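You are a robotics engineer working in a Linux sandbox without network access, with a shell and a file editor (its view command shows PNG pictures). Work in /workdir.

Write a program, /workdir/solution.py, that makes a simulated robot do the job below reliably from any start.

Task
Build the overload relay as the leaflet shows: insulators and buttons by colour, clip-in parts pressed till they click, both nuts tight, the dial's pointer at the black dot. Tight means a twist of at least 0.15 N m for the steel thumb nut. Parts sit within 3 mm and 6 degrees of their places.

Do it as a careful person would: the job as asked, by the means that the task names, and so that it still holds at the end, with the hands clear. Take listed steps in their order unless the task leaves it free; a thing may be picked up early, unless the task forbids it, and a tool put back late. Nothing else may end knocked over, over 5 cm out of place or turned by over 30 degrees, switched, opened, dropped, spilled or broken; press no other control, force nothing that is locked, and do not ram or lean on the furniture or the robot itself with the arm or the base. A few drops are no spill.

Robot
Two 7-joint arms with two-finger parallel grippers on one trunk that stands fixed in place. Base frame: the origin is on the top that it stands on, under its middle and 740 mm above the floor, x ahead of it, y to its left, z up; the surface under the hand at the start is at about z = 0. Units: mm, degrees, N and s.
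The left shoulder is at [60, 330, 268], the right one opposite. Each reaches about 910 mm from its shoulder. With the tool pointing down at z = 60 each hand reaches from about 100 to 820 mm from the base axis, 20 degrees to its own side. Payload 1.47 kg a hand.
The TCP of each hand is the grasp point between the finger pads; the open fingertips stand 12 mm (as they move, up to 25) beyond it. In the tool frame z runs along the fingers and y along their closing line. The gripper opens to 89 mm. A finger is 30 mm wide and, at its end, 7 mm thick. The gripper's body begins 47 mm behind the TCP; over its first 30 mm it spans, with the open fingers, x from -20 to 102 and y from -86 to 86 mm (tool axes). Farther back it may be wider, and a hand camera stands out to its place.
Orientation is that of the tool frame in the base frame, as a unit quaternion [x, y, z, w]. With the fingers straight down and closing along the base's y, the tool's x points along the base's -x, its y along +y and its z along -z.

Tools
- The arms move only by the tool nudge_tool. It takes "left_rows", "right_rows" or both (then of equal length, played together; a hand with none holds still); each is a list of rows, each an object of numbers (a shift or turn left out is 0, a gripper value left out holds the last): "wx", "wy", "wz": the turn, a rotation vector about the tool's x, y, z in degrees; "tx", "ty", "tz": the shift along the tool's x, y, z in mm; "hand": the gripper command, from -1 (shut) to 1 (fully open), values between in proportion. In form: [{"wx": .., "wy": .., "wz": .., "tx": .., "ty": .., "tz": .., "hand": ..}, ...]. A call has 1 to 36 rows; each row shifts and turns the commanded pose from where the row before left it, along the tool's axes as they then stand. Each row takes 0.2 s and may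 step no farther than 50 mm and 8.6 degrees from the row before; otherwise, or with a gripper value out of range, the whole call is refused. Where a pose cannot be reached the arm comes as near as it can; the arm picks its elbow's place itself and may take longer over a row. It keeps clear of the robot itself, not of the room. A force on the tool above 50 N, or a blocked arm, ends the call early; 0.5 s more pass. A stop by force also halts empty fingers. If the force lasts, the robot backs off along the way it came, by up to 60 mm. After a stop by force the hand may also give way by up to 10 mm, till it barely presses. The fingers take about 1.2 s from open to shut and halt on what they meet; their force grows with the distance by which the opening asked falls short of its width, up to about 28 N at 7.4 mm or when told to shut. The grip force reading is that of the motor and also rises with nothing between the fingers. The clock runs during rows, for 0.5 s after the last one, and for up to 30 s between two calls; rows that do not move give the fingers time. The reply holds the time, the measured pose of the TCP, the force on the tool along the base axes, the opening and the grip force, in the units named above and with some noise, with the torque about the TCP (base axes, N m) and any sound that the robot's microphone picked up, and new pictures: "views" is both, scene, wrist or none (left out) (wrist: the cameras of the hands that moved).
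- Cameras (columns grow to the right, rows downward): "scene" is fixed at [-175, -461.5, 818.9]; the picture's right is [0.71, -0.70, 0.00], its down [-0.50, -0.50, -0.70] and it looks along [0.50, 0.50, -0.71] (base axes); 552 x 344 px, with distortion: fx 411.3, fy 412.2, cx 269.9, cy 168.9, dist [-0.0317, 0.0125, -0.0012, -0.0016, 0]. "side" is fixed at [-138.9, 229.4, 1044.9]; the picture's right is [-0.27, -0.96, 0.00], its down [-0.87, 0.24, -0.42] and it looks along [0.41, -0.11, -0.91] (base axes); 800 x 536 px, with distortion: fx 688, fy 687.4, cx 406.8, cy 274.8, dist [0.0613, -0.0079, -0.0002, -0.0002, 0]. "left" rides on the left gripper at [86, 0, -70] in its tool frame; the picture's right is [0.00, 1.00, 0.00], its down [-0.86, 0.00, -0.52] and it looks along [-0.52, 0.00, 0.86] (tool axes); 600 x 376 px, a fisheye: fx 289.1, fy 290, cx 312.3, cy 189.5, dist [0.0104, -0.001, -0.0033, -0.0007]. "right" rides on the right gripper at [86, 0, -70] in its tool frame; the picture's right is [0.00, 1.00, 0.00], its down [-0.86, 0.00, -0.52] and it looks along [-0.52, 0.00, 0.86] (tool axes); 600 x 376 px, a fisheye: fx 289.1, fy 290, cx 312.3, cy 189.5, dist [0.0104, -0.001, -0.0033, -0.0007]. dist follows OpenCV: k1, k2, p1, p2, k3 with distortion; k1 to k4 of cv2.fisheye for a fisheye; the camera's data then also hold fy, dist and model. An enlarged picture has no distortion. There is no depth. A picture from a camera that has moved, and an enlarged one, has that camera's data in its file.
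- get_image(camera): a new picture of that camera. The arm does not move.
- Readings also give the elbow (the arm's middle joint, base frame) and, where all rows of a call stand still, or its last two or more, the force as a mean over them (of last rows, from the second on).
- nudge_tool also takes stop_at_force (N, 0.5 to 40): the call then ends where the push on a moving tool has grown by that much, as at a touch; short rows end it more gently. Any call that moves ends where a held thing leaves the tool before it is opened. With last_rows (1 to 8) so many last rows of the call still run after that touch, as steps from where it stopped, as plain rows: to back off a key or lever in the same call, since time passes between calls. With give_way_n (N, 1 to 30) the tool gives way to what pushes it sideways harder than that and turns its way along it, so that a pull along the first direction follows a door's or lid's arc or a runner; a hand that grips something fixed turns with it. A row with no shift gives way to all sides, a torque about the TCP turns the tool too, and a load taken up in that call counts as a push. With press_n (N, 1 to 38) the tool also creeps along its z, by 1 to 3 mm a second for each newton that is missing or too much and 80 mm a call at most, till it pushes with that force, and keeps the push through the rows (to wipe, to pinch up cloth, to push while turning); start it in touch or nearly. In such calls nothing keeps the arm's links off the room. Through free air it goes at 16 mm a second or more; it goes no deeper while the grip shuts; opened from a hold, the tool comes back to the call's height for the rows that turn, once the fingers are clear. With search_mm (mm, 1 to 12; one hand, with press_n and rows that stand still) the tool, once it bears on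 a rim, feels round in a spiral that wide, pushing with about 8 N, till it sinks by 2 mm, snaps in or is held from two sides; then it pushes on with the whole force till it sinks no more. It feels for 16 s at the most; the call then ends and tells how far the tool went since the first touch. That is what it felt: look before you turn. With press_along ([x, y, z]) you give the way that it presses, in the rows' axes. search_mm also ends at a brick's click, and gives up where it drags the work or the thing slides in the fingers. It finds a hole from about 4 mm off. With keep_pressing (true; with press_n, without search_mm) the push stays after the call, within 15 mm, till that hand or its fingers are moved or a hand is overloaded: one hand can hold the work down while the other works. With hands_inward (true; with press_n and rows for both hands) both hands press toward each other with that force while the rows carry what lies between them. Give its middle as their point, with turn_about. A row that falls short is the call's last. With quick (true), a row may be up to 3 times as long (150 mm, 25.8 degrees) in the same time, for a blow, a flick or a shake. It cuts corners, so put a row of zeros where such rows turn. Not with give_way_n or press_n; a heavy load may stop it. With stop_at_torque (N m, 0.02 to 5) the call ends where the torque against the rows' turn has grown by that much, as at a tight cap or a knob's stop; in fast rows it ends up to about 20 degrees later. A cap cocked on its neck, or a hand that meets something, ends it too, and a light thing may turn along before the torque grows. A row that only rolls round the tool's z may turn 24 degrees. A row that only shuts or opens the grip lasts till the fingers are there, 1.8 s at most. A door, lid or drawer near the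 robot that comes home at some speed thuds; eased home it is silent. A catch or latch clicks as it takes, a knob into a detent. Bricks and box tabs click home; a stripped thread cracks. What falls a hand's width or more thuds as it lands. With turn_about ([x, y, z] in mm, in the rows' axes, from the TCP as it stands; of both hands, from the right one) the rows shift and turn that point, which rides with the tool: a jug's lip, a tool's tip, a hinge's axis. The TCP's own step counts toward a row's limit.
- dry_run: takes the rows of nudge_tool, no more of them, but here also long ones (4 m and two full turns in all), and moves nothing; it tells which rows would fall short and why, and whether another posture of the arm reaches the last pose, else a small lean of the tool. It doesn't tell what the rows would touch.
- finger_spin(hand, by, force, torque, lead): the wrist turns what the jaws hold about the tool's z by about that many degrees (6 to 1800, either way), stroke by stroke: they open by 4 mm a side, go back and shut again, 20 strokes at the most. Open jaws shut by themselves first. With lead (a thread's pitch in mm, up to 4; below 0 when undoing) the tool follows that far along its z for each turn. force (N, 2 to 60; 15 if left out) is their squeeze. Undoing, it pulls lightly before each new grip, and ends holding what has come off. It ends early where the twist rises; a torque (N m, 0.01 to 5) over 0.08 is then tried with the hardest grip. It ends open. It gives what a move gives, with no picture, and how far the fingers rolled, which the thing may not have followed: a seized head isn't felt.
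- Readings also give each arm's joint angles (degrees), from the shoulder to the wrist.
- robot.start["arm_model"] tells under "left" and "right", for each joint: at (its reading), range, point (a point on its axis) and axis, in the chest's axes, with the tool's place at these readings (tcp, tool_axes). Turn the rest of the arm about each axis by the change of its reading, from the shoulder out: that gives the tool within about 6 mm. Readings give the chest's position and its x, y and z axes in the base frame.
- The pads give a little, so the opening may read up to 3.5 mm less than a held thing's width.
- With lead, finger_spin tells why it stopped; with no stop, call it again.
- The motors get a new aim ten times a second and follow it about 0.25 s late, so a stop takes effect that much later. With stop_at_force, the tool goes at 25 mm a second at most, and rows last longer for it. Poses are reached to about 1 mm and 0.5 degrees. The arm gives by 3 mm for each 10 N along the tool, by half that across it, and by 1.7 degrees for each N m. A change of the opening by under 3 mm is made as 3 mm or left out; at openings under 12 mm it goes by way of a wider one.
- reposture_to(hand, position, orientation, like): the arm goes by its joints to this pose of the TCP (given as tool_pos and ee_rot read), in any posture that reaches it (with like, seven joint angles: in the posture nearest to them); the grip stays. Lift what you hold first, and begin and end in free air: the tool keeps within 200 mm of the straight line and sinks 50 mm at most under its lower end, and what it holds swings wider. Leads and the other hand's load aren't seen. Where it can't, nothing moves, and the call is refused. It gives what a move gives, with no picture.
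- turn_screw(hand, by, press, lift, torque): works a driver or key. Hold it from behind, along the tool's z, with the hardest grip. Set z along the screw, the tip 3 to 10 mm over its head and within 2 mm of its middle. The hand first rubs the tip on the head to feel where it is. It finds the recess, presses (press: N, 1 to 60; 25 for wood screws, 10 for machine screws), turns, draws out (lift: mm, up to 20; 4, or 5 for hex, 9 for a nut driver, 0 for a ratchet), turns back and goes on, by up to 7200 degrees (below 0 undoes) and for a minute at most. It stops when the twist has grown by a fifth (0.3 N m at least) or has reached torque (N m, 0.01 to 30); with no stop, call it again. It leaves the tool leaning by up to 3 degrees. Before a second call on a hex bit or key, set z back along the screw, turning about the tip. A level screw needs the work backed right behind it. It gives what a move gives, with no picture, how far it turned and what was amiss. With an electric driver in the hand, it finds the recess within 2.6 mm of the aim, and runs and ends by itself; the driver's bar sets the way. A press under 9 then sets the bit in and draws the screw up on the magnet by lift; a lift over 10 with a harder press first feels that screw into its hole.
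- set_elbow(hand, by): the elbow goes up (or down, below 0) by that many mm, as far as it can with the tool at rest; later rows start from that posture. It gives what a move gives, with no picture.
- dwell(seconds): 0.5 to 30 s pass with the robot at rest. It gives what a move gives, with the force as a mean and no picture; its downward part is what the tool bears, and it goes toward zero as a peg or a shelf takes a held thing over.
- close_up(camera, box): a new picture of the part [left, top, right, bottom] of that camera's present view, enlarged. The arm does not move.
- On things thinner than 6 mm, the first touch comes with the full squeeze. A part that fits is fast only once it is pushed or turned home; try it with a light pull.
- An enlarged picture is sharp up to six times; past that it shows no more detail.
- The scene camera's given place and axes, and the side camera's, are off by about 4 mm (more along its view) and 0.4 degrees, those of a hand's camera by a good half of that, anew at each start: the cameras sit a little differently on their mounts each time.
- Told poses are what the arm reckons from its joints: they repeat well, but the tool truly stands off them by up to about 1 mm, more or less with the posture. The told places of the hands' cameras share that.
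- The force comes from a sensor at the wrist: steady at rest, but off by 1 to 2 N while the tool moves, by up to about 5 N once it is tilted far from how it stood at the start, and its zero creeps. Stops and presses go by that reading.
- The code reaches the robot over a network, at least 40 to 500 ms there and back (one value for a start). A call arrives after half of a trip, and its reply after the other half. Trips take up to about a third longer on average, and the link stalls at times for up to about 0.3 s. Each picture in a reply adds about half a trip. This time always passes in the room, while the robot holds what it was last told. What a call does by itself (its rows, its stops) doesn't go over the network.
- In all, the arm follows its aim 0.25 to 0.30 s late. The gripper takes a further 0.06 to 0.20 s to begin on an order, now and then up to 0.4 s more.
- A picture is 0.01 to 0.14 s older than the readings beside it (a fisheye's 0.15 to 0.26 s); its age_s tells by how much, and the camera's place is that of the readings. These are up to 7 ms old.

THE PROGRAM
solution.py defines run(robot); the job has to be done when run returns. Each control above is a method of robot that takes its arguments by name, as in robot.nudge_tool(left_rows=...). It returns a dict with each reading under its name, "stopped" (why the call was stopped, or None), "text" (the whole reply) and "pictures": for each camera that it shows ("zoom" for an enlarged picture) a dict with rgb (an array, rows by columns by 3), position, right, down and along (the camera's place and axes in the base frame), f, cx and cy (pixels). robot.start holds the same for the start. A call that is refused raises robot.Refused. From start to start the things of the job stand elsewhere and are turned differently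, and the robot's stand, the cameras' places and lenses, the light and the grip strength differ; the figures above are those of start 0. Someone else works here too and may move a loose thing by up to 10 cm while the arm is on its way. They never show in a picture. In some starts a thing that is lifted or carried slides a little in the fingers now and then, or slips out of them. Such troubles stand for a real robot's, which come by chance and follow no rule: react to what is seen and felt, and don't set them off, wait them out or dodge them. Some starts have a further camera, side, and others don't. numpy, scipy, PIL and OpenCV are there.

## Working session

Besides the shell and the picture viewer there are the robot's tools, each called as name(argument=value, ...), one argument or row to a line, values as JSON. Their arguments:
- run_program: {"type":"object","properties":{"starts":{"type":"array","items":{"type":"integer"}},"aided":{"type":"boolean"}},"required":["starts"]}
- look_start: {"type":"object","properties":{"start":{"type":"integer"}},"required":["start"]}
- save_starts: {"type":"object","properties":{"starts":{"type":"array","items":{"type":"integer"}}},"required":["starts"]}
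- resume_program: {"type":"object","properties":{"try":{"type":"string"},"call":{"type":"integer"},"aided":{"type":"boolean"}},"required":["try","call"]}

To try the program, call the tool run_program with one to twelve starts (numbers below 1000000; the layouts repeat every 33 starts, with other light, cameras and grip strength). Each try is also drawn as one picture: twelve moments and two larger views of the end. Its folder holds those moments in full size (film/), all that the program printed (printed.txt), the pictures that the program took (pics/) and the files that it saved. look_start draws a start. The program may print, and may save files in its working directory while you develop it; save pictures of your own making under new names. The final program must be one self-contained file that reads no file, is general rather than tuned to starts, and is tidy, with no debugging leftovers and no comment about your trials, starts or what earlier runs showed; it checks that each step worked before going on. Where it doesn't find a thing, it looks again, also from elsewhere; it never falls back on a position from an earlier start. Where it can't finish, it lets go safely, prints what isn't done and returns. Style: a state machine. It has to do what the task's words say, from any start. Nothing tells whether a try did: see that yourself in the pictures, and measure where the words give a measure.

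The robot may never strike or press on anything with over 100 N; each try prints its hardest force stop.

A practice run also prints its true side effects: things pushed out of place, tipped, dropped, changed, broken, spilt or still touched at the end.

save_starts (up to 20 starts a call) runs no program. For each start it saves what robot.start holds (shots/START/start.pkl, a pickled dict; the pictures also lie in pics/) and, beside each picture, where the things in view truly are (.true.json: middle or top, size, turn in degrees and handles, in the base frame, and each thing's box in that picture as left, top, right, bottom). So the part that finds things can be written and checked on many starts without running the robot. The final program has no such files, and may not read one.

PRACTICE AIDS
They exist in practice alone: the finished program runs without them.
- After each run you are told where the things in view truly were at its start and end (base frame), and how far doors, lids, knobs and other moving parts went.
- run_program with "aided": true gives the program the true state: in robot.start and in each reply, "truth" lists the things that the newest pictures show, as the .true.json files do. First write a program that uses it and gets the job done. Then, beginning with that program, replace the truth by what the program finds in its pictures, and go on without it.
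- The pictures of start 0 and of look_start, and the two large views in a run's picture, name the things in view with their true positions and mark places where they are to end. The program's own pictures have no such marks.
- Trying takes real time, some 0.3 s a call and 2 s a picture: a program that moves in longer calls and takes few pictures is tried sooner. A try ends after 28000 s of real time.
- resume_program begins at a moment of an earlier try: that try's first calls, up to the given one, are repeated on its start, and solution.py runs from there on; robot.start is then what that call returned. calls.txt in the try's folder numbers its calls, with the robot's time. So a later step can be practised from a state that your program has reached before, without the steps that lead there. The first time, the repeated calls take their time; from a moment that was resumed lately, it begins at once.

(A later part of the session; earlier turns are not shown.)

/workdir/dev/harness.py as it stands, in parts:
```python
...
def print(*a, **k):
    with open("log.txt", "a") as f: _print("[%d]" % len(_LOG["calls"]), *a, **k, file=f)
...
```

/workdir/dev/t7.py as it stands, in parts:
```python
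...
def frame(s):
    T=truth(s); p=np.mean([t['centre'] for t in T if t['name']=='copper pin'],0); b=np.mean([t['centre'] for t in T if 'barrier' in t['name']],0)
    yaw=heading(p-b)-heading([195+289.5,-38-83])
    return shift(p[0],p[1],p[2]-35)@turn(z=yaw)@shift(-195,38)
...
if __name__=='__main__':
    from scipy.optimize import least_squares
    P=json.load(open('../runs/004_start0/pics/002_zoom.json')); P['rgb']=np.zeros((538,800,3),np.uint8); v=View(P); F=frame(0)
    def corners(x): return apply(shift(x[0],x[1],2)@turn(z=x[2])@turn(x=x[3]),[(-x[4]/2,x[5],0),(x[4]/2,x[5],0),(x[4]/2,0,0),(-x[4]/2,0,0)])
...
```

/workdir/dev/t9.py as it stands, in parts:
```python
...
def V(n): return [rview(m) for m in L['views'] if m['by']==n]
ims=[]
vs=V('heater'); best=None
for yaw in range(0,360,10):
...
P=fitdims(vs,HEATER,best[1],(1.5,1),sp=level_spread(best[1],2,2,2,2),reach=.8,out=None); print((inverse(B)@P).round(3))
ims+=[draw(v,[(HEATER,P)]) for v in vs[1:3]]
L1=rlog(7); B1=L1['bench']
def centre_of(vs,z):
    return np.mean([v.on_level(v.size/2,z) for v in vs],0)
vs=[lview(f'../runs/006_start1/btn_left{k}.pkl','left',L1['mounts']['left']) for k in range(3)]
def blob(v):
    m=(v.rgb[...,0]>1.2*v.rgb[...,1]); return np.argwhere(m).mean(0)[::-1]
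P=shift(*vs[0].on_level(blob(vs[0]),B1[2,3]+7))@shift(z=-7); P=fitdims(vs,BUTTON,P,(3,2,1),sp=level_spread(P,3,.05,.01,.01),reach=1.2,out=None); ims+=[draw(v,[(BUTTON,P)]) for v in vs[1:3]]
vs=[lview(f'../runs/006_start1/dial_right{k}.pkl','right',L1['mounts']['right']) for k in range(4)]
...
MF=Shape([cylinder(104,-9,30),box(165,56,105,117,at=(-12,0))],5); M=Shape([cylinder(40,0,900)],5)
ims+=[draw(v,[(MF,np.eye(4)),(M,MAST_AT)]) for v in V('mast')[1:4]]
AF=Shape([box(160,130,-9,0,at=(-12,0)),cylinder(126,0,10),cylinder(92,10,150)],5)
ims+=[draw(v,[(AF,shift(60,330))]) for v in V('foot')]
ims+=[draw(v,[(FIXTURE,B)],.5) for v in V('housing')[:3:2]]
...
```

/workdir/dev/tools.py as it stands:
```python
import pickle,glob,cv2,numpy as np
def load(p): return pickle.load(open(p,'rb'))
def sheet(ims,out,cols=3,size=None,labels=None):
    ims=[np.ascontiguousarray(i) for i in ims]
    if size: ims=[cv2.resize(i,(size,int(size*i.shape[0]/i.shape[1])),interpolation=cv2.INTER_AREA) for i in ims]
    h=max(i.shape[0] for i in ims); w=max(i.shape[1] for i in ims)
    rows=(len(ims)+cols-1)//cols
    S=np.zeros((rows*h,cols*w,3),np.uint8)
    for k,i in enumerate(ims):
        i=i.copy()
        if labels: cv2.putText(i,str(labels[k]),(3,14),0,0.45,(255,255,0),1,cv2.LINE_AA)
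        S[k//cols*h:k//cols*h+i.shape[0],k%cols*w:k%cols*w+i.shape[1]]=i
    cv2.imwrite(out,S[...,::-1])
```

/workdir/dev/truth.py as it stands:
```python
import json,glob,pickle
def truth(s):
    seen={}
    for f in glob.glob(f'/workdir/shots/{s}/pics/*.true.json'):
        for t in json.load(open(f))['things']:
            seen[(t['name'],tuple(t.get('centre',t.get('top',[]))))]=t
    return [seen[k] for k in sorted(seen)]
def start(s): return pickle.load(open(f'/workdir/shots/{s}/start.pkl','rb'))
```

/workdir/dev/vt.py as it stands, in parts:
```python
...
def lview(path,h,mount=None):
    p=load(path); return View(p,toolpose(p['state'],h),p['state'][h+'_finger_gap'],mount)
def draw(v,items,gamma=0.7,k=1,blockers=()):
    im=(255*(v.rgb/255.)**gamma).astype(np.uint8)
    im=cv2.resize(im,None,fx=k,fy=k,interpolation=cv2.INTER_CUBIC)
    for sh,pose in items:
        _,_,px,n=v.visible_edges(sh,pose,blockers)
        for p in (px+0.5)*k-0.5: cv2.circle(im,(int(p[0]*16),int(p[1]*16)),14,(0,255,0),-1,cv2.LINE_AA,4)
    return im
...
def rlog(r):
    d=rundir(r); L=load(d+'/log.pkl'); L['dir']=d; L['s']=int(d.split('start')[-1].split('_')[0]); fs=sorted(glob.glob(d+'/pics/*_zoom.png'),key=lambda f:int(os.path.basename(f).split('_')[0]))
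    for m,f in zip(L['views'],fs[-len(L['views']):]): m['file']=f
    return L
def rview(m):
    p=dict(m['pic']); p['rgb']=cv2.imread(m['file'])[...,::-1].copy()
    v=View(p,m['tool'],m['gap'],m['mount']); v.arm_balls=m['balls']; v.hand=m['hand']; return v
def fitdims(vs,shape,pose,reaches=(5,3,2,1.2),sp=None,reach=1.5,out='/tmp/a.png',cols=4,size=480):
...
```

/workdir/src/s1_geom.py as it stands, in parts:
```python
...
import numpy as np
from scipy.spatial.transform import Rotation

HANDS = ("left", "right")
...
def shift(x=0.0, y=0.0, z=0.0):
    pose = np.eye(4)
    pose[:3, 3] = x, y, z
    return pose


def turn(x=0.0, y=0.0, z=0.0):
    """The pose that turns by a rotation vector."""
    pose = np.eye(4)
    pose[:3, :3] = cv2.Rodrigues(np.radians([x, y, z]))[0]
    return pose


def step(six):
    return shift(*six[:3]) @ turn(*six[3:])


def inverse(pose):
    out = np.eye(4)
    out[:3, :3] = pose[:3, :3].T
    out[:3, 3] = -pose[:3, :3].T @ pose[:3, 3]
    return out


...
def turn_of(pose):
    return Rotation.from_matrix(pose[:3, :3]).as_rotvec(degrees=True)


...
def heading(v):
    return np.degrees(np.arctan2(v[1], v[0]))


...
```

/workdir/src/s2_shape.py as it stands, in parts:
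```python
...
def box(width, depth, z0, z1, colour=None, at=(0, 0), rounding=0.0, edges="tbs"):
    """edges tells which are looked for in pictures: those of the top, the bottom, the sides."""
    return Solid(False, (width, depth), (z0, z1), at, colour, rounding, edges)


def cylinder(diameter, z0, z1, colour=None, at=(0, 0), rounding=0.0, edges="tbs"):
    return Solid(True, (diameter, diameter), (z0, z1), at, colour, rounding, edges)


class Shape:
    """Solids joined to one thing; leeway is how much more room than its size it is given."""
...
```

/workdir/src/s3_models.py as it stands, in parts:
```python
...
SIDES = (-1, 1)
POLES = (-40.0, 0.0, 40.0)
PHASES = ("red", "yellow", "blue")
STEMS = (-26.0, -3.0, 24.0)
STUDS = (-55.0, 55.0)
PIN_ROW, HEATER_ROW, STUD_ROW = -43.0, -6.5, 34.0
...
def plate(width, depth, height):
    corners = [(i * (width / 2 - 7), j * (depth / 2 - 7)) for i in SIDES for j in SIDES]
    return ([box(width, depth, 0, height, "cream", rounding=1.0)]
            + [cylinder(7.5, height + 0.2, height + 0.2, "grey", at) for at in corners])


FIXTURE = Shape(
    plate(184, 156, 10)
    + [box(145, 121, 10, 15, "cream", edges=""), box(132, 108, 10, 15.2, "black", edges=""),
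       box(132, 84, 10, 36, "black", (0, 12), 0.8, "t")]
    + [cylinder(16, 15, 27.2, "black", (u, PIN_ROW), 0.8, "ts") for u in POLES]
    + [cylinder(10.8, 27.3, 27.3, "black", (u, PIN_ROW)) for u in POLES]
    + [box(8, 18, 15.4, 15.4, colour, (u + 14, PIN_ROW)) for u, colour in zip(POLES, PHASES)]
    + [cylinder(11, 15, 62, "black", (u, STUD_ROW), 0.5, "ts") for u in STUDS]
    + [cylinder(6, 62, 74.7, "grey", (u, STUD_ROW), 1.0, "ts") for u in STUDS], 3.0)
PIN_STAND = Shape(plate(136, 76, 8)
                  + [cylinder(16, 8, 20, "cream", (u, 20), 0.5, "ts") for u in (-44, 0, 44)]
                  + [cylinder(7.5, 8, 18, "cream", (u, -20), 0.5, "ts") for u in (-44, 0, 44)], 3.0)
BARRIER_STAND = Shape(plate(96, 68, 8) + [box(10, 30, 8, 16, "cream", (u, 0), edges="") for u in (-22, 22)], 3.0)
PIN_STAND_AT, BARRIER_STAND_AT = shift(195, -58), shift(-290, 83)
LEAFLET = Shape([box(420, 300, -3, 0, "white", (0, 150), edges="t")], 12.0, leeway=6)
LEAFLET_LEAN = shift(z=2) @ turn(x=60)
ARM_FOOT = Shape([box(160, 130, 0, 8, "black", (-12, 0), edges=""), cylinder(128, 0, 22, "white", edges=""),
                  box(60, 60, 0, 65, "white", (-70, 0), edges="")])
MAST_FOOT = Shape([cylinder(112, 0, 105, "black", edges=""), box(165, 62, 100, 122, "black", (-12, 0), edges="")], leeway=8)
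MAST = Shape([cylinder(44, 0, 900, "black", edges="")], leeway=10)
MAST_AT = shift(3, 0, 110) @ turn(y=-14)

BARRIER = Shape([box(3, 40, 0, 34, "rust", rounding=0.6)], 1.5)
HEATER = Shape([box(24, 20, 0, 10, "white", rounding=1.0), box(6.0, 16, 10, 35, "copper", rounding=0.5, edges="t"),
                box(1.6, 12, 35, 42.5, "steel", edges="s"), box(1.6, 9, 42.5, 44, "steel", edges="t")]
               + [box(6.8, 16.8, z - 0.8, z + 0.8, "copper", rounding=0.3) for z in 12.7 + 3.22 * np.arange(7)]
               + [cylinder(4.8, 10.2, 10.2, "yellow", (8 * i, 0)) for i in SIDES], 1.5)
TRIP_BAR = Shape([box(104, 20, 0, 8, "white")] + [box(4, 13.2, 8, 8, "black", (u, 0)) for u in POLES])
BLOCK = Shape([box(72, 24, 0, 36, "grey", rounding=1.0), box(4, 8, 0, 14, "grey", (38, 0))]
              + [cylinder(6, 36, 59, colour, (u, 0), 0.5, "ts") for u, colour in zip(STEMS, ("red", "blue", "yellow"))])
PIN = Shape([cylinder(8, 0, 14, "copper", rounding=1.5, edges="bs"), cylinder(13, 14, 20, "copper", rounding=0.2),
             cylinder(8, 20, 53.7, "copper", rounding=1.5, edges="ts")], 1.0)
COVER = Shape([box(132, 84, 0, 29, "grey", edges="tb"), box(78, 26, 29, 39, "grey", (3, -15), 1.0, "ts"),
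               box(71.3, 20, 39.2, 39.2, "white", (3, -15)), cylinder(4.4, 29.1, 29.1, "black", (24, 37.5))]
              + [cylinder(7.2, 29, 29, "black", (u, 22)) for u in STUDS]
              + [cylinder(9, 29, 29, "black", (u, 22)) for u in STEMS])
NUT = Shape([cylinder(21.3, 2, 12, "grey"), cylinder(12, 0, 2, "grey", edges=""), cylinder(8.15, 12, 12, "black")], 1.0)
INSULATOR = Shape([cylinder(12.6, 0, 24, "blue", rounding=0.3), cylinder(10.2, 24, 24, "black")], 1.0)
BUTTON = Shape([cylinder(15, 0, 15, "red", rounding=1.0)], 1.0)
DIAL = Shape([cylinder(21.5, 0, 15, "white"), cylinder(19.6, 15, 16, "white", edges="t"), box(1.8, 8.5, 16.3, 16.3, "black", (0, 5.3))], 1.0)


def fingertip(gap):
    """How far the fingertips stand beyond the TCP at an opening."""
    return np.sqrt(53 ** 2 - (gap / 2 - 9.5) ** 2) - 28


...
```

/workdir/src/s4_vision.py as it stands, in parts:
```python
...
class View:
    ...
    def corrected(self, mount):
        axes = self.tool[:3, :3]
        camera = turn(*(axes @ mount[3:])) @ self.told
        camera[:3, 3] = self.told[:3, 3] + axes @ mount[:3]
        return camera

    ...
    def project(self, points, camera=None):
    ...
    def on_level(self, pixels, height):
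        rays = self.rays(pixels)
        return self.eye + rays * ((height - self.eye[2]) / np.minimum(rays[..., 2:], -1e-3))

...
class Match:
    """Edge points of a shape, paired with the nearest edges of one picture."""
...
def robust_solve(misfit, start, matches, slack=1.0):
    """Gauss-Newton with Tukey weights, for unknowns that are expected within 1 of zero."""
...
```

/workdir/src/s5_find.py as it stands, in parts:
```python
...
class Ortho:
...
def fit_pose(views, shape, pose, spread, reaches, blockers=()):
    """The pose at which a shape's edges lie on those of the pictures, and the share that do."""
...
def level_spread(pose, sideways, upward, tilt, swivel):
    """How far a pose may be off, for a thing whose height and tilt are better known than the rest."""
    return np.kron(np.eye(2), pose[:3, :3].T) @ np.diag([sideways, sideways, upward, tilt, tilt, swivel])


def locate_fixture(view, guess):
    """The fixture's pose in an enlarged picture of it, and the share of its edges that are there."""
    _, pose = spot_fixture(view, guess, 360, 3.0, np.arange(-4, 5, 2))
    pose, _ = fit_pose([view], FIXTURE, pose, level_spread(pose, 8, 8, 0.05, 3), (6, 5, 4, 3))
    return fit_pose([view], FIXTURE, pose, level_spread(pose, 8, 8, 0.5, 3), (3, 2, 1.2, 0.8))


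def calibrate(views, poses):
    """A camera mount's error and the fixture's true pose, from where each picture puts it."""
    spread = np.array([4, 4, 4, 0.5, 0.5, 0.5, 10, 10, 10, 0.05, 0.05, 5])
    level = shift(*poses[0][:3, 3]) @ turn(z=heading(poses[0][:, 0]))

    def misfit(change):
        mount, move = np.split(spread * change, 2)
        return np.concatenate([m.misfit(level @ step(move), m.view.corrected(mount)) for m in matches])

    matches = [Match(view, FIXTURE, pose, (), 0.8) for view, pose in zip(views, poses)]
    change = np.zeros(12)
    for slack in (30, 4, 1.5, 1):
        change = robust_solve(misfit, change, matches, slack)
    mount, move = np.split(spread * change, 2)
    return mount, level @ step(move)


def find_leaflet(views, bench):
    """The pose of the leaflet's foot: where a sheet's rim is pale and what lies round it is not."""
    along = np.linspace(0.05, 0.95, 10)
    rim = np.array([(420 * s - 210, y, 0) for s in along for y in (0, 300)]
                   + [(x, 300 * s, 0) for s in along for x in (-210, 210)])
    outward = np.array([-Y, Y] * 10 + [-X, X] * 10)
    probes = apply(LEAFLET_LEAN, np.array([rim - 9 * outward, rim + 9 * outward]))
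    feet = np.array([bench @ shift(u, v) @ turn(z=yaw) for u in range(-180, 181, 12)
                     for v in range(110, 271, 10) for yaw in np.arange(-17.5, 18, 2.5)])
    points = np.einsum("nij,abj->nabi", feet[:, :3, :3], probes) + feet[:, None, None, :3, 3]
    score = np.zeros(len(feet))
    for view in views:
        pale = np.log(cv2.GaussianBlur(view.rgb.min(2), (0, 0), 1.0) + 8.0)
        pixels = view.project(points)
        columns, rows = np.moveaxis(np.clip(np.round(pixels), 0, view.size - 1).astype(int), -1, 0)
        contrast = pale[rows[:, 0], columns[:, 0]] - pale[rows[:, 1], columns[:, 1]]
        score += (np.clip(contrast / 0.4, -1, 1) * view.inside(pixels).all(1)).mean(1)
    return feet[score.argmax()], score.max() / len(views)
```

View /tmp/a.png

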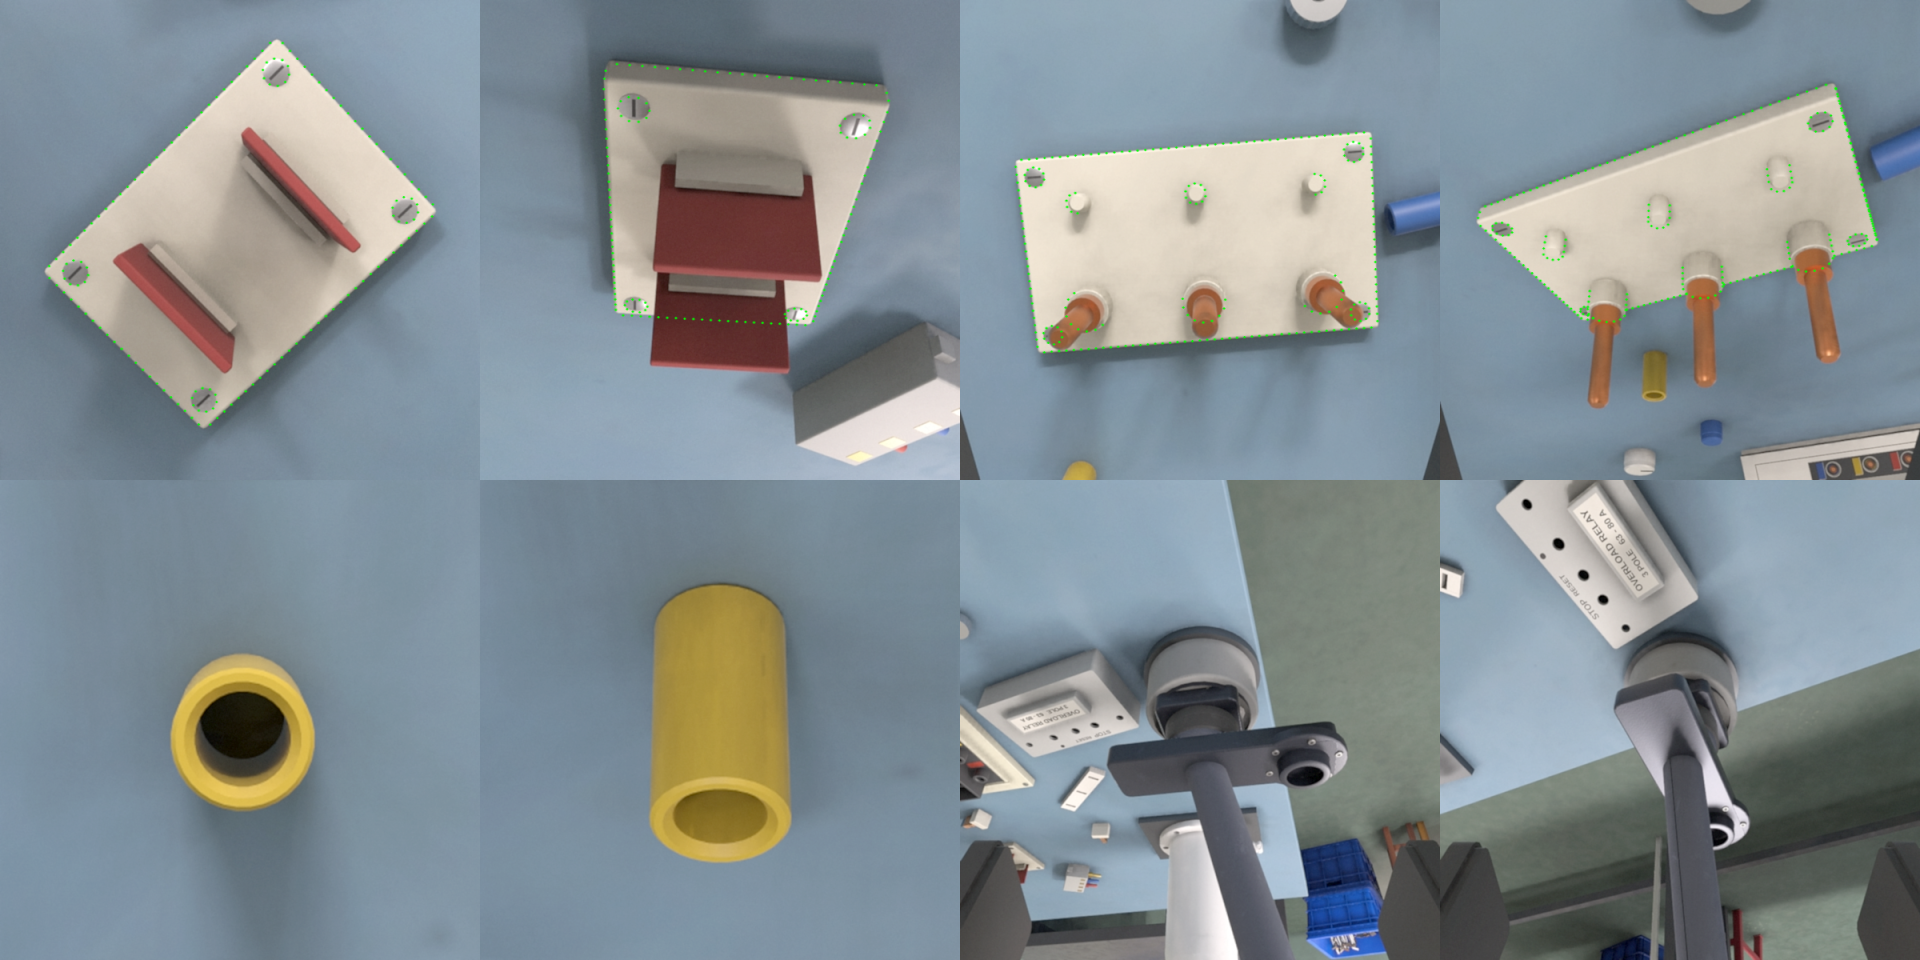

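```bash
cd /workdir/dev && python - <<'EOF'
s=open('t9.py').read()
a=s.index("vs=V('heater')"); b=s.index("L1=rlog(7)")
s=s[:a]+s[b:]
a=s.index("vs=[lview(f'../runs/006_start1/btn"); b=s.index("P=fitdims(vs,BUTTON")
s=s[:a]+"vs=[rview(m) for m in L1['views'] if m['by']=='calibrate']\nP=shift(*vs[0].on_level(np.array([262,251])*600/330,B1[2,3]+7))@shift(z=-7); "+s[b:]
s=s.replace("ims+=[draw(v,[(BUTTON,P)]) for v in vs[1:3]]","\nv=vs[3]; c=(v.project(P[:3,3])*6).astype(int); ims.append(draw(v,[(BUTTON,P)],k=6)[c[1]-200:c[1]+200,c[0]-200:c[0]+200])")
s=s.replace("V('mast')[1:4]","V('mast')[:3]").replace("V('foot')]","V('foot')[:1]]")
open('t9.py','w').write(s)
EOF
python t9.py && echo ok
```

```text
agree 0.28034356
0 cyl red size [14.41] z [-0.17 15.42] at [-0.14 -0.04] n 531 good 0.47
agree 0.40496862
0 cyl white size [21.62] z [ 1.03 15.02] at [-0.03 -0.06] n 438 good 0.18
1 cyl white size [19.9] z [15.   15.73] at [0.06 0.29] n 232 good 0.22
2 box black size [2.18 8.25] z [16.3  16.03] at [0.13 5.58] n 80 good 0.59
[383.92448509 -27.57657609  -3.37027216]
ok
```

View /tmp/a.png

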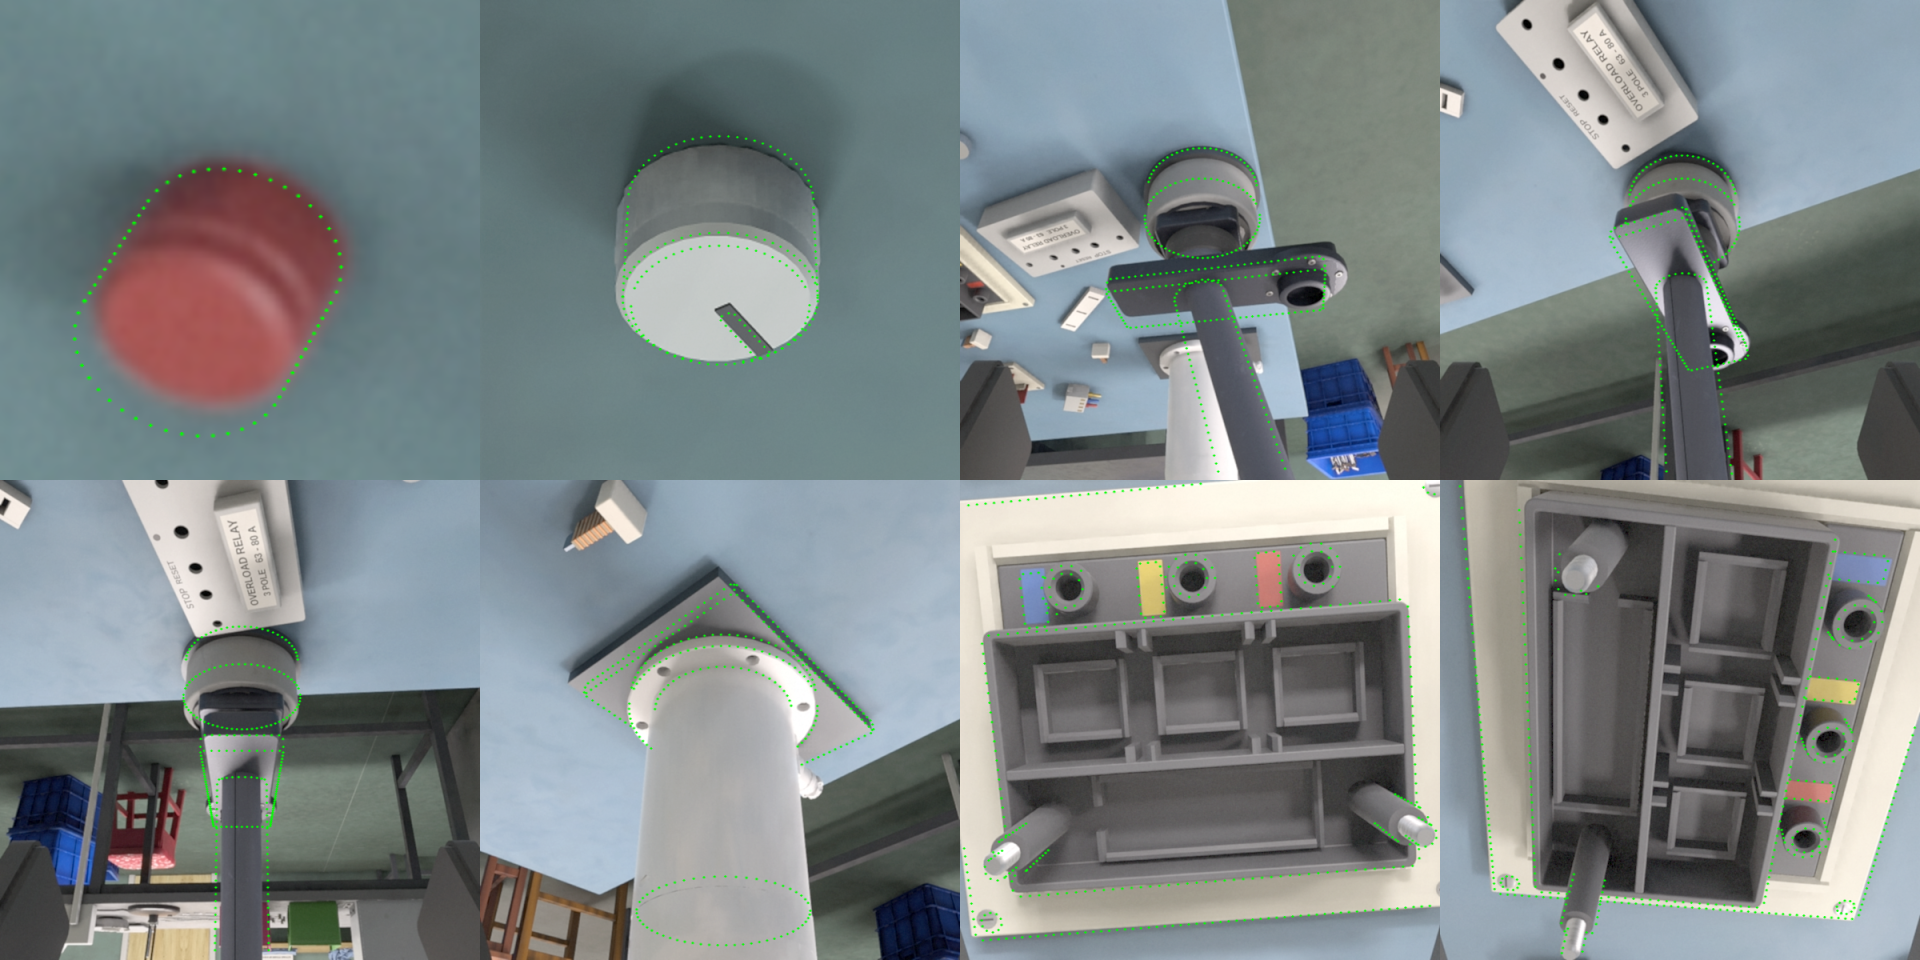

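```bash
cd /workdir/dev && cat > t10.py <<'EOF'
from vt import *
import sys
def freefit(v,P):
    f0=v.focal.copy(); x=np.zeros(7); S=np.array([8,8,8,2,2,2,3.])
    for reach in (2,1,.6,.6):
        v.focal=f0*(1+S[6]*x[6]/100); m=Match(v,FIXTURE,P@step((S*x)[:6]),(),reach)
        def f(x): v.focal=f0*(1+S[6]*x[6]/100); return m.misfit(P@step((S*x)[:6]))
        x=robust_solve(f,x,[m])
    r=f(x); return P@step((S*x)[:6]),S[6]*x[6],np.median(np.abs(r))
for d in ['010_start9','009_start0','009_start12','009_start27']:
  L=rlog('/workdir/runs/'+d); B=L['bench']; print(d)
  for m in L['views']:
    if m['by'] in('calibrate','housing'):
        m['mount']=L['mounts'][m['hand']]
        v=rview(m); P,a=fit_pose([v],FIXTURE,B,level_spread(B,4,4,.5,1),(4,3,2,1))
        P,f,r=freefit(v,P); D=inverse(B)@P
        print(' ',m['hand'],m['by'][:3],'f%.0f'%v.focal[0],'df %.2f'%f,'res %.2f'%r,D[:3,3].round(2),turn_of(D).round(2))
EOF
python t10.py
```

```text
010_start9
  left cal f519 df 1.09 res 0.38 [ 1.65 -0.58 -2.07] [ 0.17  0.21 -1.02]
  left cal f515 df 0.25 res 0.20 [ 0.08 -0.09 -0.53] [ 0.08 -0.26 -0.91]
  left cal f515 df 0.09 res 0.13 [ 0.54 -0.26  0.31] [ 0.12  0.35 -0.95]
  left cal f523 df 1.84 res 0.29 [-3.02 -0.45 -3.27] [ 0.09 -0.43 -0.99]
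  right cal f515 df 0.23 res 0.32 [ 0.21  0.06 -0.67] [-0.01 -0.01 -0.  ]
  right cal f517 df 0.18 res 0.21 [-0.    0.12 -0.37] [0.03 0.01 0.02]
  right cal f517 df 0.02 res 0.13 [ 0.08  0.05 -0.03] [0.   0.06 0.  ]
  right cal f526 df 1.75 res 0.28 [-3.2  -0.28 -3.46] [-0.03 -0.45  0.02]
  left hou f743 df 0.32 res 0.23 [ 0.23 -0.38 -0.68] [ 0.06 -0.44 -0.86]
  left hou f740 df -0.21 res 0.21 [ 0.27 -0.47  0.5 ] [ 0.19 -0.11 -0.99]
  left hou f740 df -0.33 res 0.17 [ 0.45 -0.11  0.72] [ 0.27  0.04 -0.99]
  left hou f748 df 0.32 res 0.21 [-0.02 -0.48 -0.57] [ 0.16  0.09 -1.02]
  left hou f736 df -0.32 res 0.17 [-0.09 -0.41  0.54] [ 0.03 -0.01 -1.  ]
009_start0
  left cal f514 df -0.13 res 0.14 [ 0.17  0.6  -0.93] [ 0.01  0.   -0.02]
  left cal f511 df -0.83 res 0.13 [0.28 0.03 0.71] [-0.07  0.02 -0.03]
  left cal f515 df 0.08 res 0.11 [ 0.13  0.64 -1.65] [-0.04  0.01 -0.03]
  left cal f514 df 0.01 res 0.14 [ 0.08  0.63 -1.42] [-0.04 -0.06 -0.05]
  right cal f513 df 0.11 res 0.18 [ 0.15 -0.02  0.01] [-0.03  0.02  0.01]
  right cal f512 df -0.47 res 0.13 [-0.02 -0.25  1.13] [-0.02  0.03  0.  ]
  right cal f519 df 0.14 res 0.11 [-0.19  0.33 -0.4 ] [0.01 0.06 0.  ]
  right cal f527 df 2.24 res 0.26 [-3.6  -0.45 -4.48] [ 0.02 -0.52  0.01]
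009_start12
  left cal f512 df -0.04 res 0.17 [-0.03 -0.2   0.26] [-0.15 -0.02  1.14]
  left cal f512 df -0.08 res 0.13 [ 0.2  -0.27  0.66] [-0.18  0.22  1.06]
  left cal f516 df 0.16 res 0.12 [-0.73  0.05  0.06] [ 0.06 -0.23  1.09]
  left cal f512 df 0.04 res 0.18 [-0.11 -0.23  0.39] [-0.03 -0.01  1.13]
  right cal f513 df -0.16 res 0.14 [-0.21  0.09 -0.03] [ 0.01 -0.01  0.01]
  right cal f515 df -0.32 res 0.11 [ 0.05 -0.18  0.92] [-0.02 -0.01  0.01]
  right cal f518 df 0.12 res 0.12 [ 0.07  0.3  -0.29] [ 0.01  0.02 -0.01]
  right cal f517 df 0.01 res 0.15 [-0.02 -0.08  0.28] [-0.01 -0.02  0.02]
009_start27
  left cal f515 df -0.06 res 0.12 [-2.15  0.27 -0.69] [0.03 0.07 1.28]
  left cal f514 df -0.51 res 0.11 [-2.04  0.07  0.77] [0.05 0.15 1.28]
  left cal f516 df 0.21 res 0.11 [-1.98  0.96 -1.07] [0.1  0.11 1.29]
  left cal f514 df -0.02 res 0.17 [-1.9   0.26 -0.42] [0.04 0.19 1.32]
  right cal f517 df 0.32 res 0.21 [ 0.37  0.02 -0.84] [ 0.07 -0.11 -0.  ]
  right cal f517 df 0.10 res 0.15 [-0.13  0.11 -0.21] [-0.02 -0.32  0.05]
  right cal f516 df 0.23 res 0.12 [ 0.65  0.79 -0.58] [ 0.12  0.35 -0.  ]
  right cal f516 df 0.05 res 0.24 [-0.03 -0.08 -0.19] [-0.18  0.09  0.03]
```

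```bash
cd /workdir/dev && cat > t10.py <<'EOF'
from vt import *
import sys
H=Shape([box(132, 84, 10, 36, "black", (0, 12), 0.8, "t"),box(132,108,10,15.2,edges=''),box(126,41,36,36,'black',(0,-6.5)),box(126,34,36,36,'black',(0,34))]
    + [cylinder(16, 15, 27.2, "black", (u, PIN_ROW), 0.8, "ts") for u in POLES]
    + [cylinder(10.8, 27.3, 27.3, "black", (u, PIN_ROW)) for u in POLES]
    + [box(8, 18, 15.4, 15.4, colour, (u + 14, PIN_ROW)) for u, colour in zip(POLES, PHASES)]
    + [cylinder(11, 15, 62, "black", (u, STUD_ROW), 0.5, "ts") for u in STUDS]
    + [cylinder(6, 62, 74.7, "grey", (u, STUD_ROW), 1.0, "ts") for u in STUDS], 2.0)
PL=Shape(plate(184,156,10),3)
for d in ['010_start9','009_start0','009_start12','009_start27','009_start5','009_start6']:
  L=rlog('/workdir/runs/'+d); B=L['bench']; print(d)
  vs=[]
  for m in L['views']:
    if m['by'] in('calibrate',) and m['hand']=='right':
        m['mount']=L['mounts'][m['hand']]
        v=rview(m); vs.append(v); P,a=fit_pose([v],PL,B,level_spread(B,4,4,.5,1),(2,1,.6),[(H,B)])
        Q,b=fit_pose([v],H,P,level_spread(B,1,.01,.01,1),(1.5,1,.6)); D=inverse(P)@Q;E=inverse(B)@P
        print('  %.2f %.2f'%(a,b),D[:2,3].round(2),turn_of(D)[2].round(2),E[:3,3].round(2),turn_of(E).round(2))
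  if d=='009_start0': fitdims(vs,H,B,(1.5,1),reach=1.2,size=600,cols=2)
EOF
python t10.py
```

```text
010_start9
  0.88 0.81 [-0.82 -0.08] 0.04 [ 0.47  0.04 -0.38] [0.01 0.24 0.02]
  0.98 0.77 [ 0.08 -0.01] -0.01 [-0.07  0.    0.06] [ 0.08 -0.09  0.02]
  0.99 0.84 [-0.01 -0.28] -0.01 [0.07 0.   0.06] [0.01 0.06 0.  ]
  0.91 0.78 [ 1.15 -0.17] -0.04 [-1.04 -0.05 -0.18] [ 0.02 -0.38  0.01]
009_start0
  0.92 0.85 [-0.24 -0.01] 0.06 [ 0.07 -0.06  0.16] [0.   0.05 0.01]
  0.98 0.81 [0.05 0.03] -0.01 [-0.05 -0.01 -0.04] [ 0.03 -0.03  0.01]
  1.00 0.89 [-0.02 -0.28] 0.0 [-0.11  0.15 -0.27] [-0.02  0.09  0.02]
  0.91 0.75 [ 1.1  -0.12] -0.05 [-0.83  0.08 -0.25] [-0.11 -0.46  0.02]
agree 0.82478994
0 box black size [132.02  84.35] z [10.22 36.16] at [ 0.04 12.08] n 664 good 0.91
2 box black size [126.16  41.12] z [36.   35.99] at [-0.05 -6.66] n 664 good 0.86
3 box black size [126.16  33.9 ] z [36.  35.9] at [-0.06 34.08] n 601 good 0.98
4 cyl black size [15.63] z [14.95 27.5 ] at [-40.07 -43.2 ] n 78 good 0.80
5 cyl black size [15.89] z [14.96 27.38] at [ -0.05 -43.04] n 81 good 0.85
6 cyl black size [15.86] z [14.97 27.34] at [ 39.96 -43.09] n 77 good 0.72
7 cyl black size [9.76] z [27.3  27.63] at [-40.05 -43.47] n 64 good 0.67
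8 cyl black size [10.24] z [27.3  27.75] at [ -0.02 -43.13] n 64 good 0.68
9 cyl black size [10.31] z [27.3 27.8] at [ 39.96 -43.11] n 64 good 0.70
10 box red size [ 8.22 18.18] z [15.4 15.4] at [-26.02 -43.  ] n 95 good 0.98
11 box yellow size [ 8.16 18.16] z [15.4  15.41] at [ 14.02 -43.  ] n 93 good 1.00
12 box blue size [ 8.14 18.13] z [15.4  15.51] at [ 54.06 -43.03] n 92 good 0.99
13 cyl black size [11.33] z [14.98 61.9 ] at [-55.05  34.1 ] n 127 good 0.91
14 cyl black size [11.35] z [14.99 62.04] at [55.02 34.12] n 110 good 0.93
15 cyl grey size [6.08] z [61.87 74.68] at [-54.95  34.04] n 60 good 0.93
16 cyl grey size [6.07] z [61.9  74.71] at [55.04 34.05] n 60 good 0.85
009_start12
  0.92 0.86 [-0.13 -0.07] 0.02 [ 0.02  0.06 -0.38] [0.03 0.   0.  ]
  0.95 0.91 [0.02 0.03] -0.01 [ 0.02 -0.03  0.07] [ 0.02 -0.02  0.01]
  0.95 0.92 [-0.02 -0.28] -0.01 [ 0.1   0.11 -0.18] [-0.04  0.04  0.01]
  0.92 0.82 [ 0.16 -0.11] -0.03 [-0.05 -0.09  0.25] [-0.02 -0.03  0.02]
009_start27
  0.97 0.80 [-0.26 -0.07] 0.06 [ 0.01 -0.02 -0.21] [ 0.08 -0.07 -0.01]
  0.97 0.79 [ 0.02 -0.01] -0.0 [-0.15  0.04  0.06] [ 0.02 -0.34  0.06]
  0.99 0.88 [-0.02 -0.25] 0.01 [ 0.61  0.4  -0.21] [ 0.15  0.34 -0.  ]
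  0.89 0.82 [ 0.84 -0.12] -0.01 [-0.71 -0.06 -0.33] [-0.21 -0.24  0.03]
009_start5
  0.93 0.65 [-0.96  0.05] 0.05 [ 0.71 -0.06 -0.38] [0.09 0.32 0.02]
  0.98 0.84 [ 0.1 -0. ] -0.0 [ 0.    0.01 -0.27] [ 0.07 -0.01  0.02]
  1.00 0.93 [ 0.02 -0.3 ] 0.01 [-0.07  0.    0.16] [-0.   -0.01 -0.01]
  0.91 0.66 [ 1.13 -0.09] -0.06 [-0.88 -0.05 -0.37] [-0.04 -0.38  0.02]
009_start6
  0.99 0.81 [-0.21 -0.07] 0.06 [ 0.1   0.08 -0.04] [-0.01  0.1  -0.01]
  0.98 0.81 [0.09 0.04] -0.0 [ 0.03 -0.08 -0.14] [ 0.03  0.01 -0.02]
  0.99 0.90 [-0.   -0.27] 0.01 [-0.05 -0.12 -0.04] [-0.13 -0.03  0.01]
  0.91 0.82 [ 0.17 -0.12] -0.02 [-0.11  0.04  0.1 ] [ 0.01 -0.04  0.01]
```

```bash
cd /workdir && python - <<'EOF'
p='src/s3_models.py'; s=open(p).read()
a=s.index('FIXTURE = Shape('); b=s.index('def fingertip')
s=s[:a]+'''FIXTURE = Shape(
    plate(184, 156, 10)
    + [box(145, 121, 10, 15, "cream", edges=""), box(132, 108, 10, 15.2, "black", edges=""),
       box(132.1, 84.2, 10, 36.1, "black", (0, 12), 0.8, "t"),
       box(126.1, 41.1, 36, 36, "black", (0, HEATER_ROW)), box(126.1, 34, 36, 36, "black", (0, STUD_ROW))]
    + [cylinder(15.9, 15, 27.4, "black", (u, PIN_ROW), 0.8, "ts") for u in POLES]
    + [box(8.15, 18.15, 15.4, 15.4, colour, (u + 14, PIN_ROW)) for u, colour in zip(POLES, PHASES)]
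    + [cylinder(11.3, 15, 62, "black", (u, STUD_ROW), 0.5, "ts") for u in STUDS]
    + [cylinder(6.05, 62, 74.7, "grey", (u, STUD_ROW), 1.0, "ts") for u in STUDS], 3.0)
PIN_STAND = Shape(plate(136, 76, 8)
                  + [cylinder(16, 8, 20, "cream", (u, 20), 0.5, "ts") for u in (-44, 0, 44)]
                  + [cylinder(7, 8, 18, "cream", (u, -20), 0.5, "ts") for u in (-44, 0, 44)], 3.0)
BARRIER_STAND = Shape(plate(96, 68, 8) + [box(11, 34, 8, 18, "cream", (u, 0), edges="") for u in (-22, 22)], 3.0)
PIN_STAND_AT, BARRIER_STAND_AT = shift(195, -58), shift(-290, 82)
LEAFLET = Shape([box(420, 300, -3, 0, "white", (0, 150), edges="")], leeway=8)
LEAFLET_LEAN = shift(z=2) @ turn(x=60)
ARM_PLATE = Shape([box(160, 160, -10, 0, "black", (-12, 0))], 3.0)
ARM_FOOT = Shape([cylinder(128, 0, 12, edges=""), cylinder(94, 0, 150, edges=""), box(44, 56, 10, 60, at=(-68, 0), edges="")])
MAST_FOOT = Shape([cylinder(110, -10, 36, edges=""), cylinder(84, 0, 105, edges=""),
                   box(184, 58, 100, 120, at=(-21, 0), edges="")], leeway=4)
MAST = Shape([cylinder(42, 0, 900, edges="")], leeway=8)
MAST_AT = shift(1, 0, 110) @ turn(y=-14.5)

BARRIER = Shape([box(3, 40, 0, 34, "rust", rounding=0.6)], 1.5)
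HEATER = Shape([box(24, 20.1, 0, 10, "white", rounding=1.0), box(6.2, 16.2, 10, 35, "copper", rounding=0.5, edges="t"),
                box(1.6, 12, 35, 42.5, "steel", edges="s"), box(1.5, 9, 42.5, 44, "steel", edges="t")]
               + [box(6.7, 16.8, z - 0.9, z + 0.9, "copper", rounding=0.3) for z in 12.7 + 3.215 * np.arange(7)]
               + [cylinder(4.8, 10.1, 10.1, "brass", (8 * i, 0)) for i in SIDES], 1.5)
TRIP_BAR = Shape([box(104, 20, 0, 8, "white")] + [box(4, 13.2, 8, 8, "black", (u, 0)) for u in POLES])
BLOCK = Shape([box(72, 24, 0, 36, "grey", rounding=1.0), box(4.1, 7.8, 0.2, 8, "grey", (38.05, 0), 0.3)]
              + [cylinder(9, 36, 44, colour, (u, 0), 0.2, "ts") for u, colour in zip(STEMS, STEM_COLOURS)]
              + [cylinder(5.45, 44, 59, colour, (u, 0), 1.5, "ts") for u, colour in zip(STEMS, STEM_COLOURS)]
              + [box(7.95, 24.4, 25, 32.9, "brass", (u, 0)) for u in (-27, -9, 9, 27)])
PIN = Shape([cylinder(8, 0, 14, "copper", rounding=1.5, edges="bs"), cylinder(13, 14, 20, "copper", rounding=0.2),
             cylinder(8, 20, 53.7, "copper", rounding=1.5, edges="ts")], 1.0)
COVER = Shape([box(132, 84, 0, 29, "grey", edges="tb"), box(78, 26, 29, 39, "grey", (3, -15), 1.0, "ts"),
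               box(71.3, 20, 39.2, 39.2, "white", (3, -15)), cylinder(4.4, 29.1, 29.1, "black", (24, 37.5))]
              + [cylinder(7.2, 29, 29, "black", (u, 22)) for u in STUDS]
              + [cylinder(9, 29, 29, "black", (u, 22)) for u in STEMS])
NUT = Shape([cylinder(21.3, 2, 12, "steel"), cylinder(12, 0, 2, "steel", edges=""), cylinder(8.15, 12, 12, "black")], 1.0)
INSULATORS = {colour: Shape([cylinder(12.8, 0, 24, colour, rounding=0.4), cylinder(10.4, 24, 24, colour),
                             cylinder(8.6, 24.01, 24.01, "black", edges="")], 1.0) for colour in PHASES}
BUTTONS = {colour: Shape([cylinder(14.6, 0, 12.5, colour, rounding=1.0)], 1.0) for colour in STEM_COLOURS[:2]}
DIAL = Shape([cylinder(22, 0, 14, "white"), cylinder(20, 14, 15, "white", edges="t"), box(2, 8.5, 15.3, 15.3, "black", (0, 5.5))], 1.0)


'''+s[b:]
s=s.replace('STUDS = (-55','STEM_COLOURS = ("red", "blue", "brass")\nSTUDS = (-55')
open(p,'w').write(s)

p='src/s5_find.py'; s=open(p).read()
a=s.index('def calibrate('); b=s.index('def find_leaflet')
s=s[:a]+'''def calibrate(views, poses):
    """A camera mount's error and the fixture's true pose, from where each picture puts it."""
    spread = np.array([3, 3, 4, 0.3, 0.3, 0.3, 20, 20, 20, 0.1, 0.1, 5])
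    level = shift(*poses[0][:3, 3]) @ turn(z=heading(poses[0][:, 0]))

    def misfit(change):
        mount, move = np.split(spread * change, 2)
        errors = [inverse(level @ step(move)) @ view.corrected(mount) @ inverse(view.camera) @ pose
                  for view, pose in zip(views, poses)]
        return np.concatenate([change] + [np.r_[error[:3, 3] / 0.3, turn_of(error) / 0.06] for error in errors])

    mount, move = np.split(spread * least_squares(misfit, np.zeros(12), loss="soft_l1", f_scale=2).x, 2)
    return mount, level @ step(move)


'''+s[b:]
s=s.replace("level_spread(pose, 8, 8, 0.5, 3), (3, 2, 1.2, 0.8))","level_spread(pose, 8, 8, 0.5, 3), (2, 1.2, 0.8, 0.8))")
open(p,'w').write(s)
p='src/s1_geom.py'; s=open(p).read()
s=s.replace("from scipy.spatial","from scipy.optimize import least_squares\nfrom scipy.spatial")
open(p,'w').write(s)
EOF
cd dev && cat > t10.py <<'EOF'
from t7 import *
for d in sorted(glob.glob('/workdir/runs/009*'))[:12]:
  L=rlog(d); B=L['bench']; F=frame(L['s']); o=[]
  for h in HANDS:
    ms=[m for m in L['views'] if m['by']=='calibrate' and m['hand']==h]; vs=[rview(m) for m in ms]
    R=[locate_fixture(v,B) for v in vs]
    mount,P=calibrate(vs,[r[0] for r in R])
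    E=[inverse(P)@v.corrected(mount)@inverse(v.camera)@r[0] for v,r in zip(vs,R)]
    D=inverse(F)@P
    print(L['s'],h[0],mount.round(1)[:3],mount.round(2)[3:],D[:3,3].round(1),turn_of(D).round(2),'res %.2f %.2f'%(max(np.abs(e[:3,3]).max() for e in E),max(np.abs(turn_of(e)).max() for e in E)),'%.2f'%min(r[1] for r in R))
EOF
python t10.py
```

```text
0 l [-2.2 -0.7  4.8] [ 0.13  0.02 -0.07] [ 0.4  0.4 -0.6] [-0.06 -0.03 -0.04] res 0.32 0.04 0.90
0 r [-1.8 -1.6 -1.3] [ 0.01  0.26 -0.01] [ 0.2 -0.1  0.7] [-0.04 -0.02  0.05] res 0.35 0.05 0.87
11 l [-0.9 -0.5  0.3] [ 0.03  0.03 -0.14] [-1.  0. -0.] [-0.09  0.13 -0.22] res 0.41 0.06 0.83
11 r [ 2.2  0.9 -4.9] [ 0.01 -0.01  0.31] [ 0.2 -0.4  1.3] [-0.13  0.03 -0.26] res 0.51 0.10 0.75
12 l [-0.7 -0.3 -2. ] [-0.05 -0.12 -0.63] [-0.4  0.2  0.2] [-0.11  0.08  0.32] res 0.55 0.10 0.87
12 r [ 1.8  0.9 -1.9] [-0.02 -0.   -0.05] [-0.4  0.4 -0.4] [-0.02  0.08 -0.02] res 0.36 0.05 0.87
14 l [ 0.  -0.3  5.8] [ 0.23  0.01 -0.08] [ 0.2  1.4 -0.2] [ 0.1  -0.    0.03] res 0.19 0.05 0.86
14 r [-0.2 -4.1 -3.4] [ 0.23  0.08 -0.11] [-0.1  0.4 -0.1] [0.03 0.06 0.11] res 0.28 0.09 0.87
17 l [ 0.7 -0.4 -4.5] [ 0.14 -0.08  0.14] [-0.1 -0.3  0.2] [ 0.03  0.08 -0.21] res 0.21 0.03 0.78
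17 r [ 0.1 -0.9 -3.2] [0.01 0.02 0.11] [-1.1  0.5 -1.3] [ 0.05  0.11 -0.27] res 0.32 0.15 0.78
23 l [ 1.7 -0.1  1.2] [-0.22  0.06 -0.02] [ 0.1 -0.3 -0.7] [-0.14 -0.03 -0.1 ] res 0.32 0.09 0.87
23 r [-2.2  1.6  2.1] [-0.27  0.02  0.11] [ 0.3 -0.3 -0.3] [-0.14 -0.01  0.08] res 0.32 0.07 0.88
27 l [-0.3  0.2 -1.8] [ 0.06  0.2  -0.07] [-1.   0.1 -0.2] [-0.05  0.09 -0.22] res 0.23 0.06 0.85
27 r [-2.5 -3.3 -2.3] [-0.06 -0.12 -0.03] [ 1.  -0.2  0.6] [-0.12 -0.07 -0.48] res 0.60 0.07 0.84
30 l [-1.7 -0.6 -1.9] [-0.25  0.19  0.14] [-0.5 -0.5  1.4] [-0.06  0.1  -0.09] res 0.21 0.04 0.81
30 r [-0.4 -1.1 -1.2] [0.05 0.09 0.13] [0.3 0.5 0.2] [-0.01 -0.03 -0.01] res 0.25 0.06 0.77
5 l [-1.5  0.7  2.8] [ 0.06 -0.13 -0.07] [-0.1  0.1  0.2] [-0.09  0.02 -0.15] res 0.22 0.07 0.78
5 r [-3.6 -3.4 -1.3] [ 0.01  0.1  -0.33] [-0.2  0.1  0.5] [-0.02  0.04 -0.26] res 0.19 0.03 0.81
6 l [ 0.3  0.1 -1.8] [ 0.13 -0.2   0.2 ] [-0.   0.6 -0.7] [ 0.08  0.02 -0.21] res 0.24 0.12 0.70
6 r [ 1.9  1.6 -5.7] [-0.03  0.1   0.05] [-0.1  0.5 -1.3] [-0.01  0.07 -0.13] res 0.14 0.08 0.87
8 l [0.1 0.6 2.1] [-0.1   0.13  0.3 ] [ 0.1  0.2 -0.1] [ 0.07  0.01 -0.23] res 0.32 0.04 0.79
8 r [ 3.  -0.2 -2.2] [-0.01  0.27  0.06] [ 0.2  1.  -0.5] [ 0.09  0.02 -0.16] res 0.22 0.10 0.83
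9 l [-0.3  2.   3.5] [ 0.24 -0.22  0.09] [-0.3  1.1 -0.5] [ 0.19  0.1  -0.4 ] res 0.48 0.06 0.76
9 r [-1.4 -0.4  2.1] [-0.17  0.15 -0.04] [-0.5  1.3 -0.1] [ 0.08  0.1  -0.21] res 0.33 0.08 0.84
```

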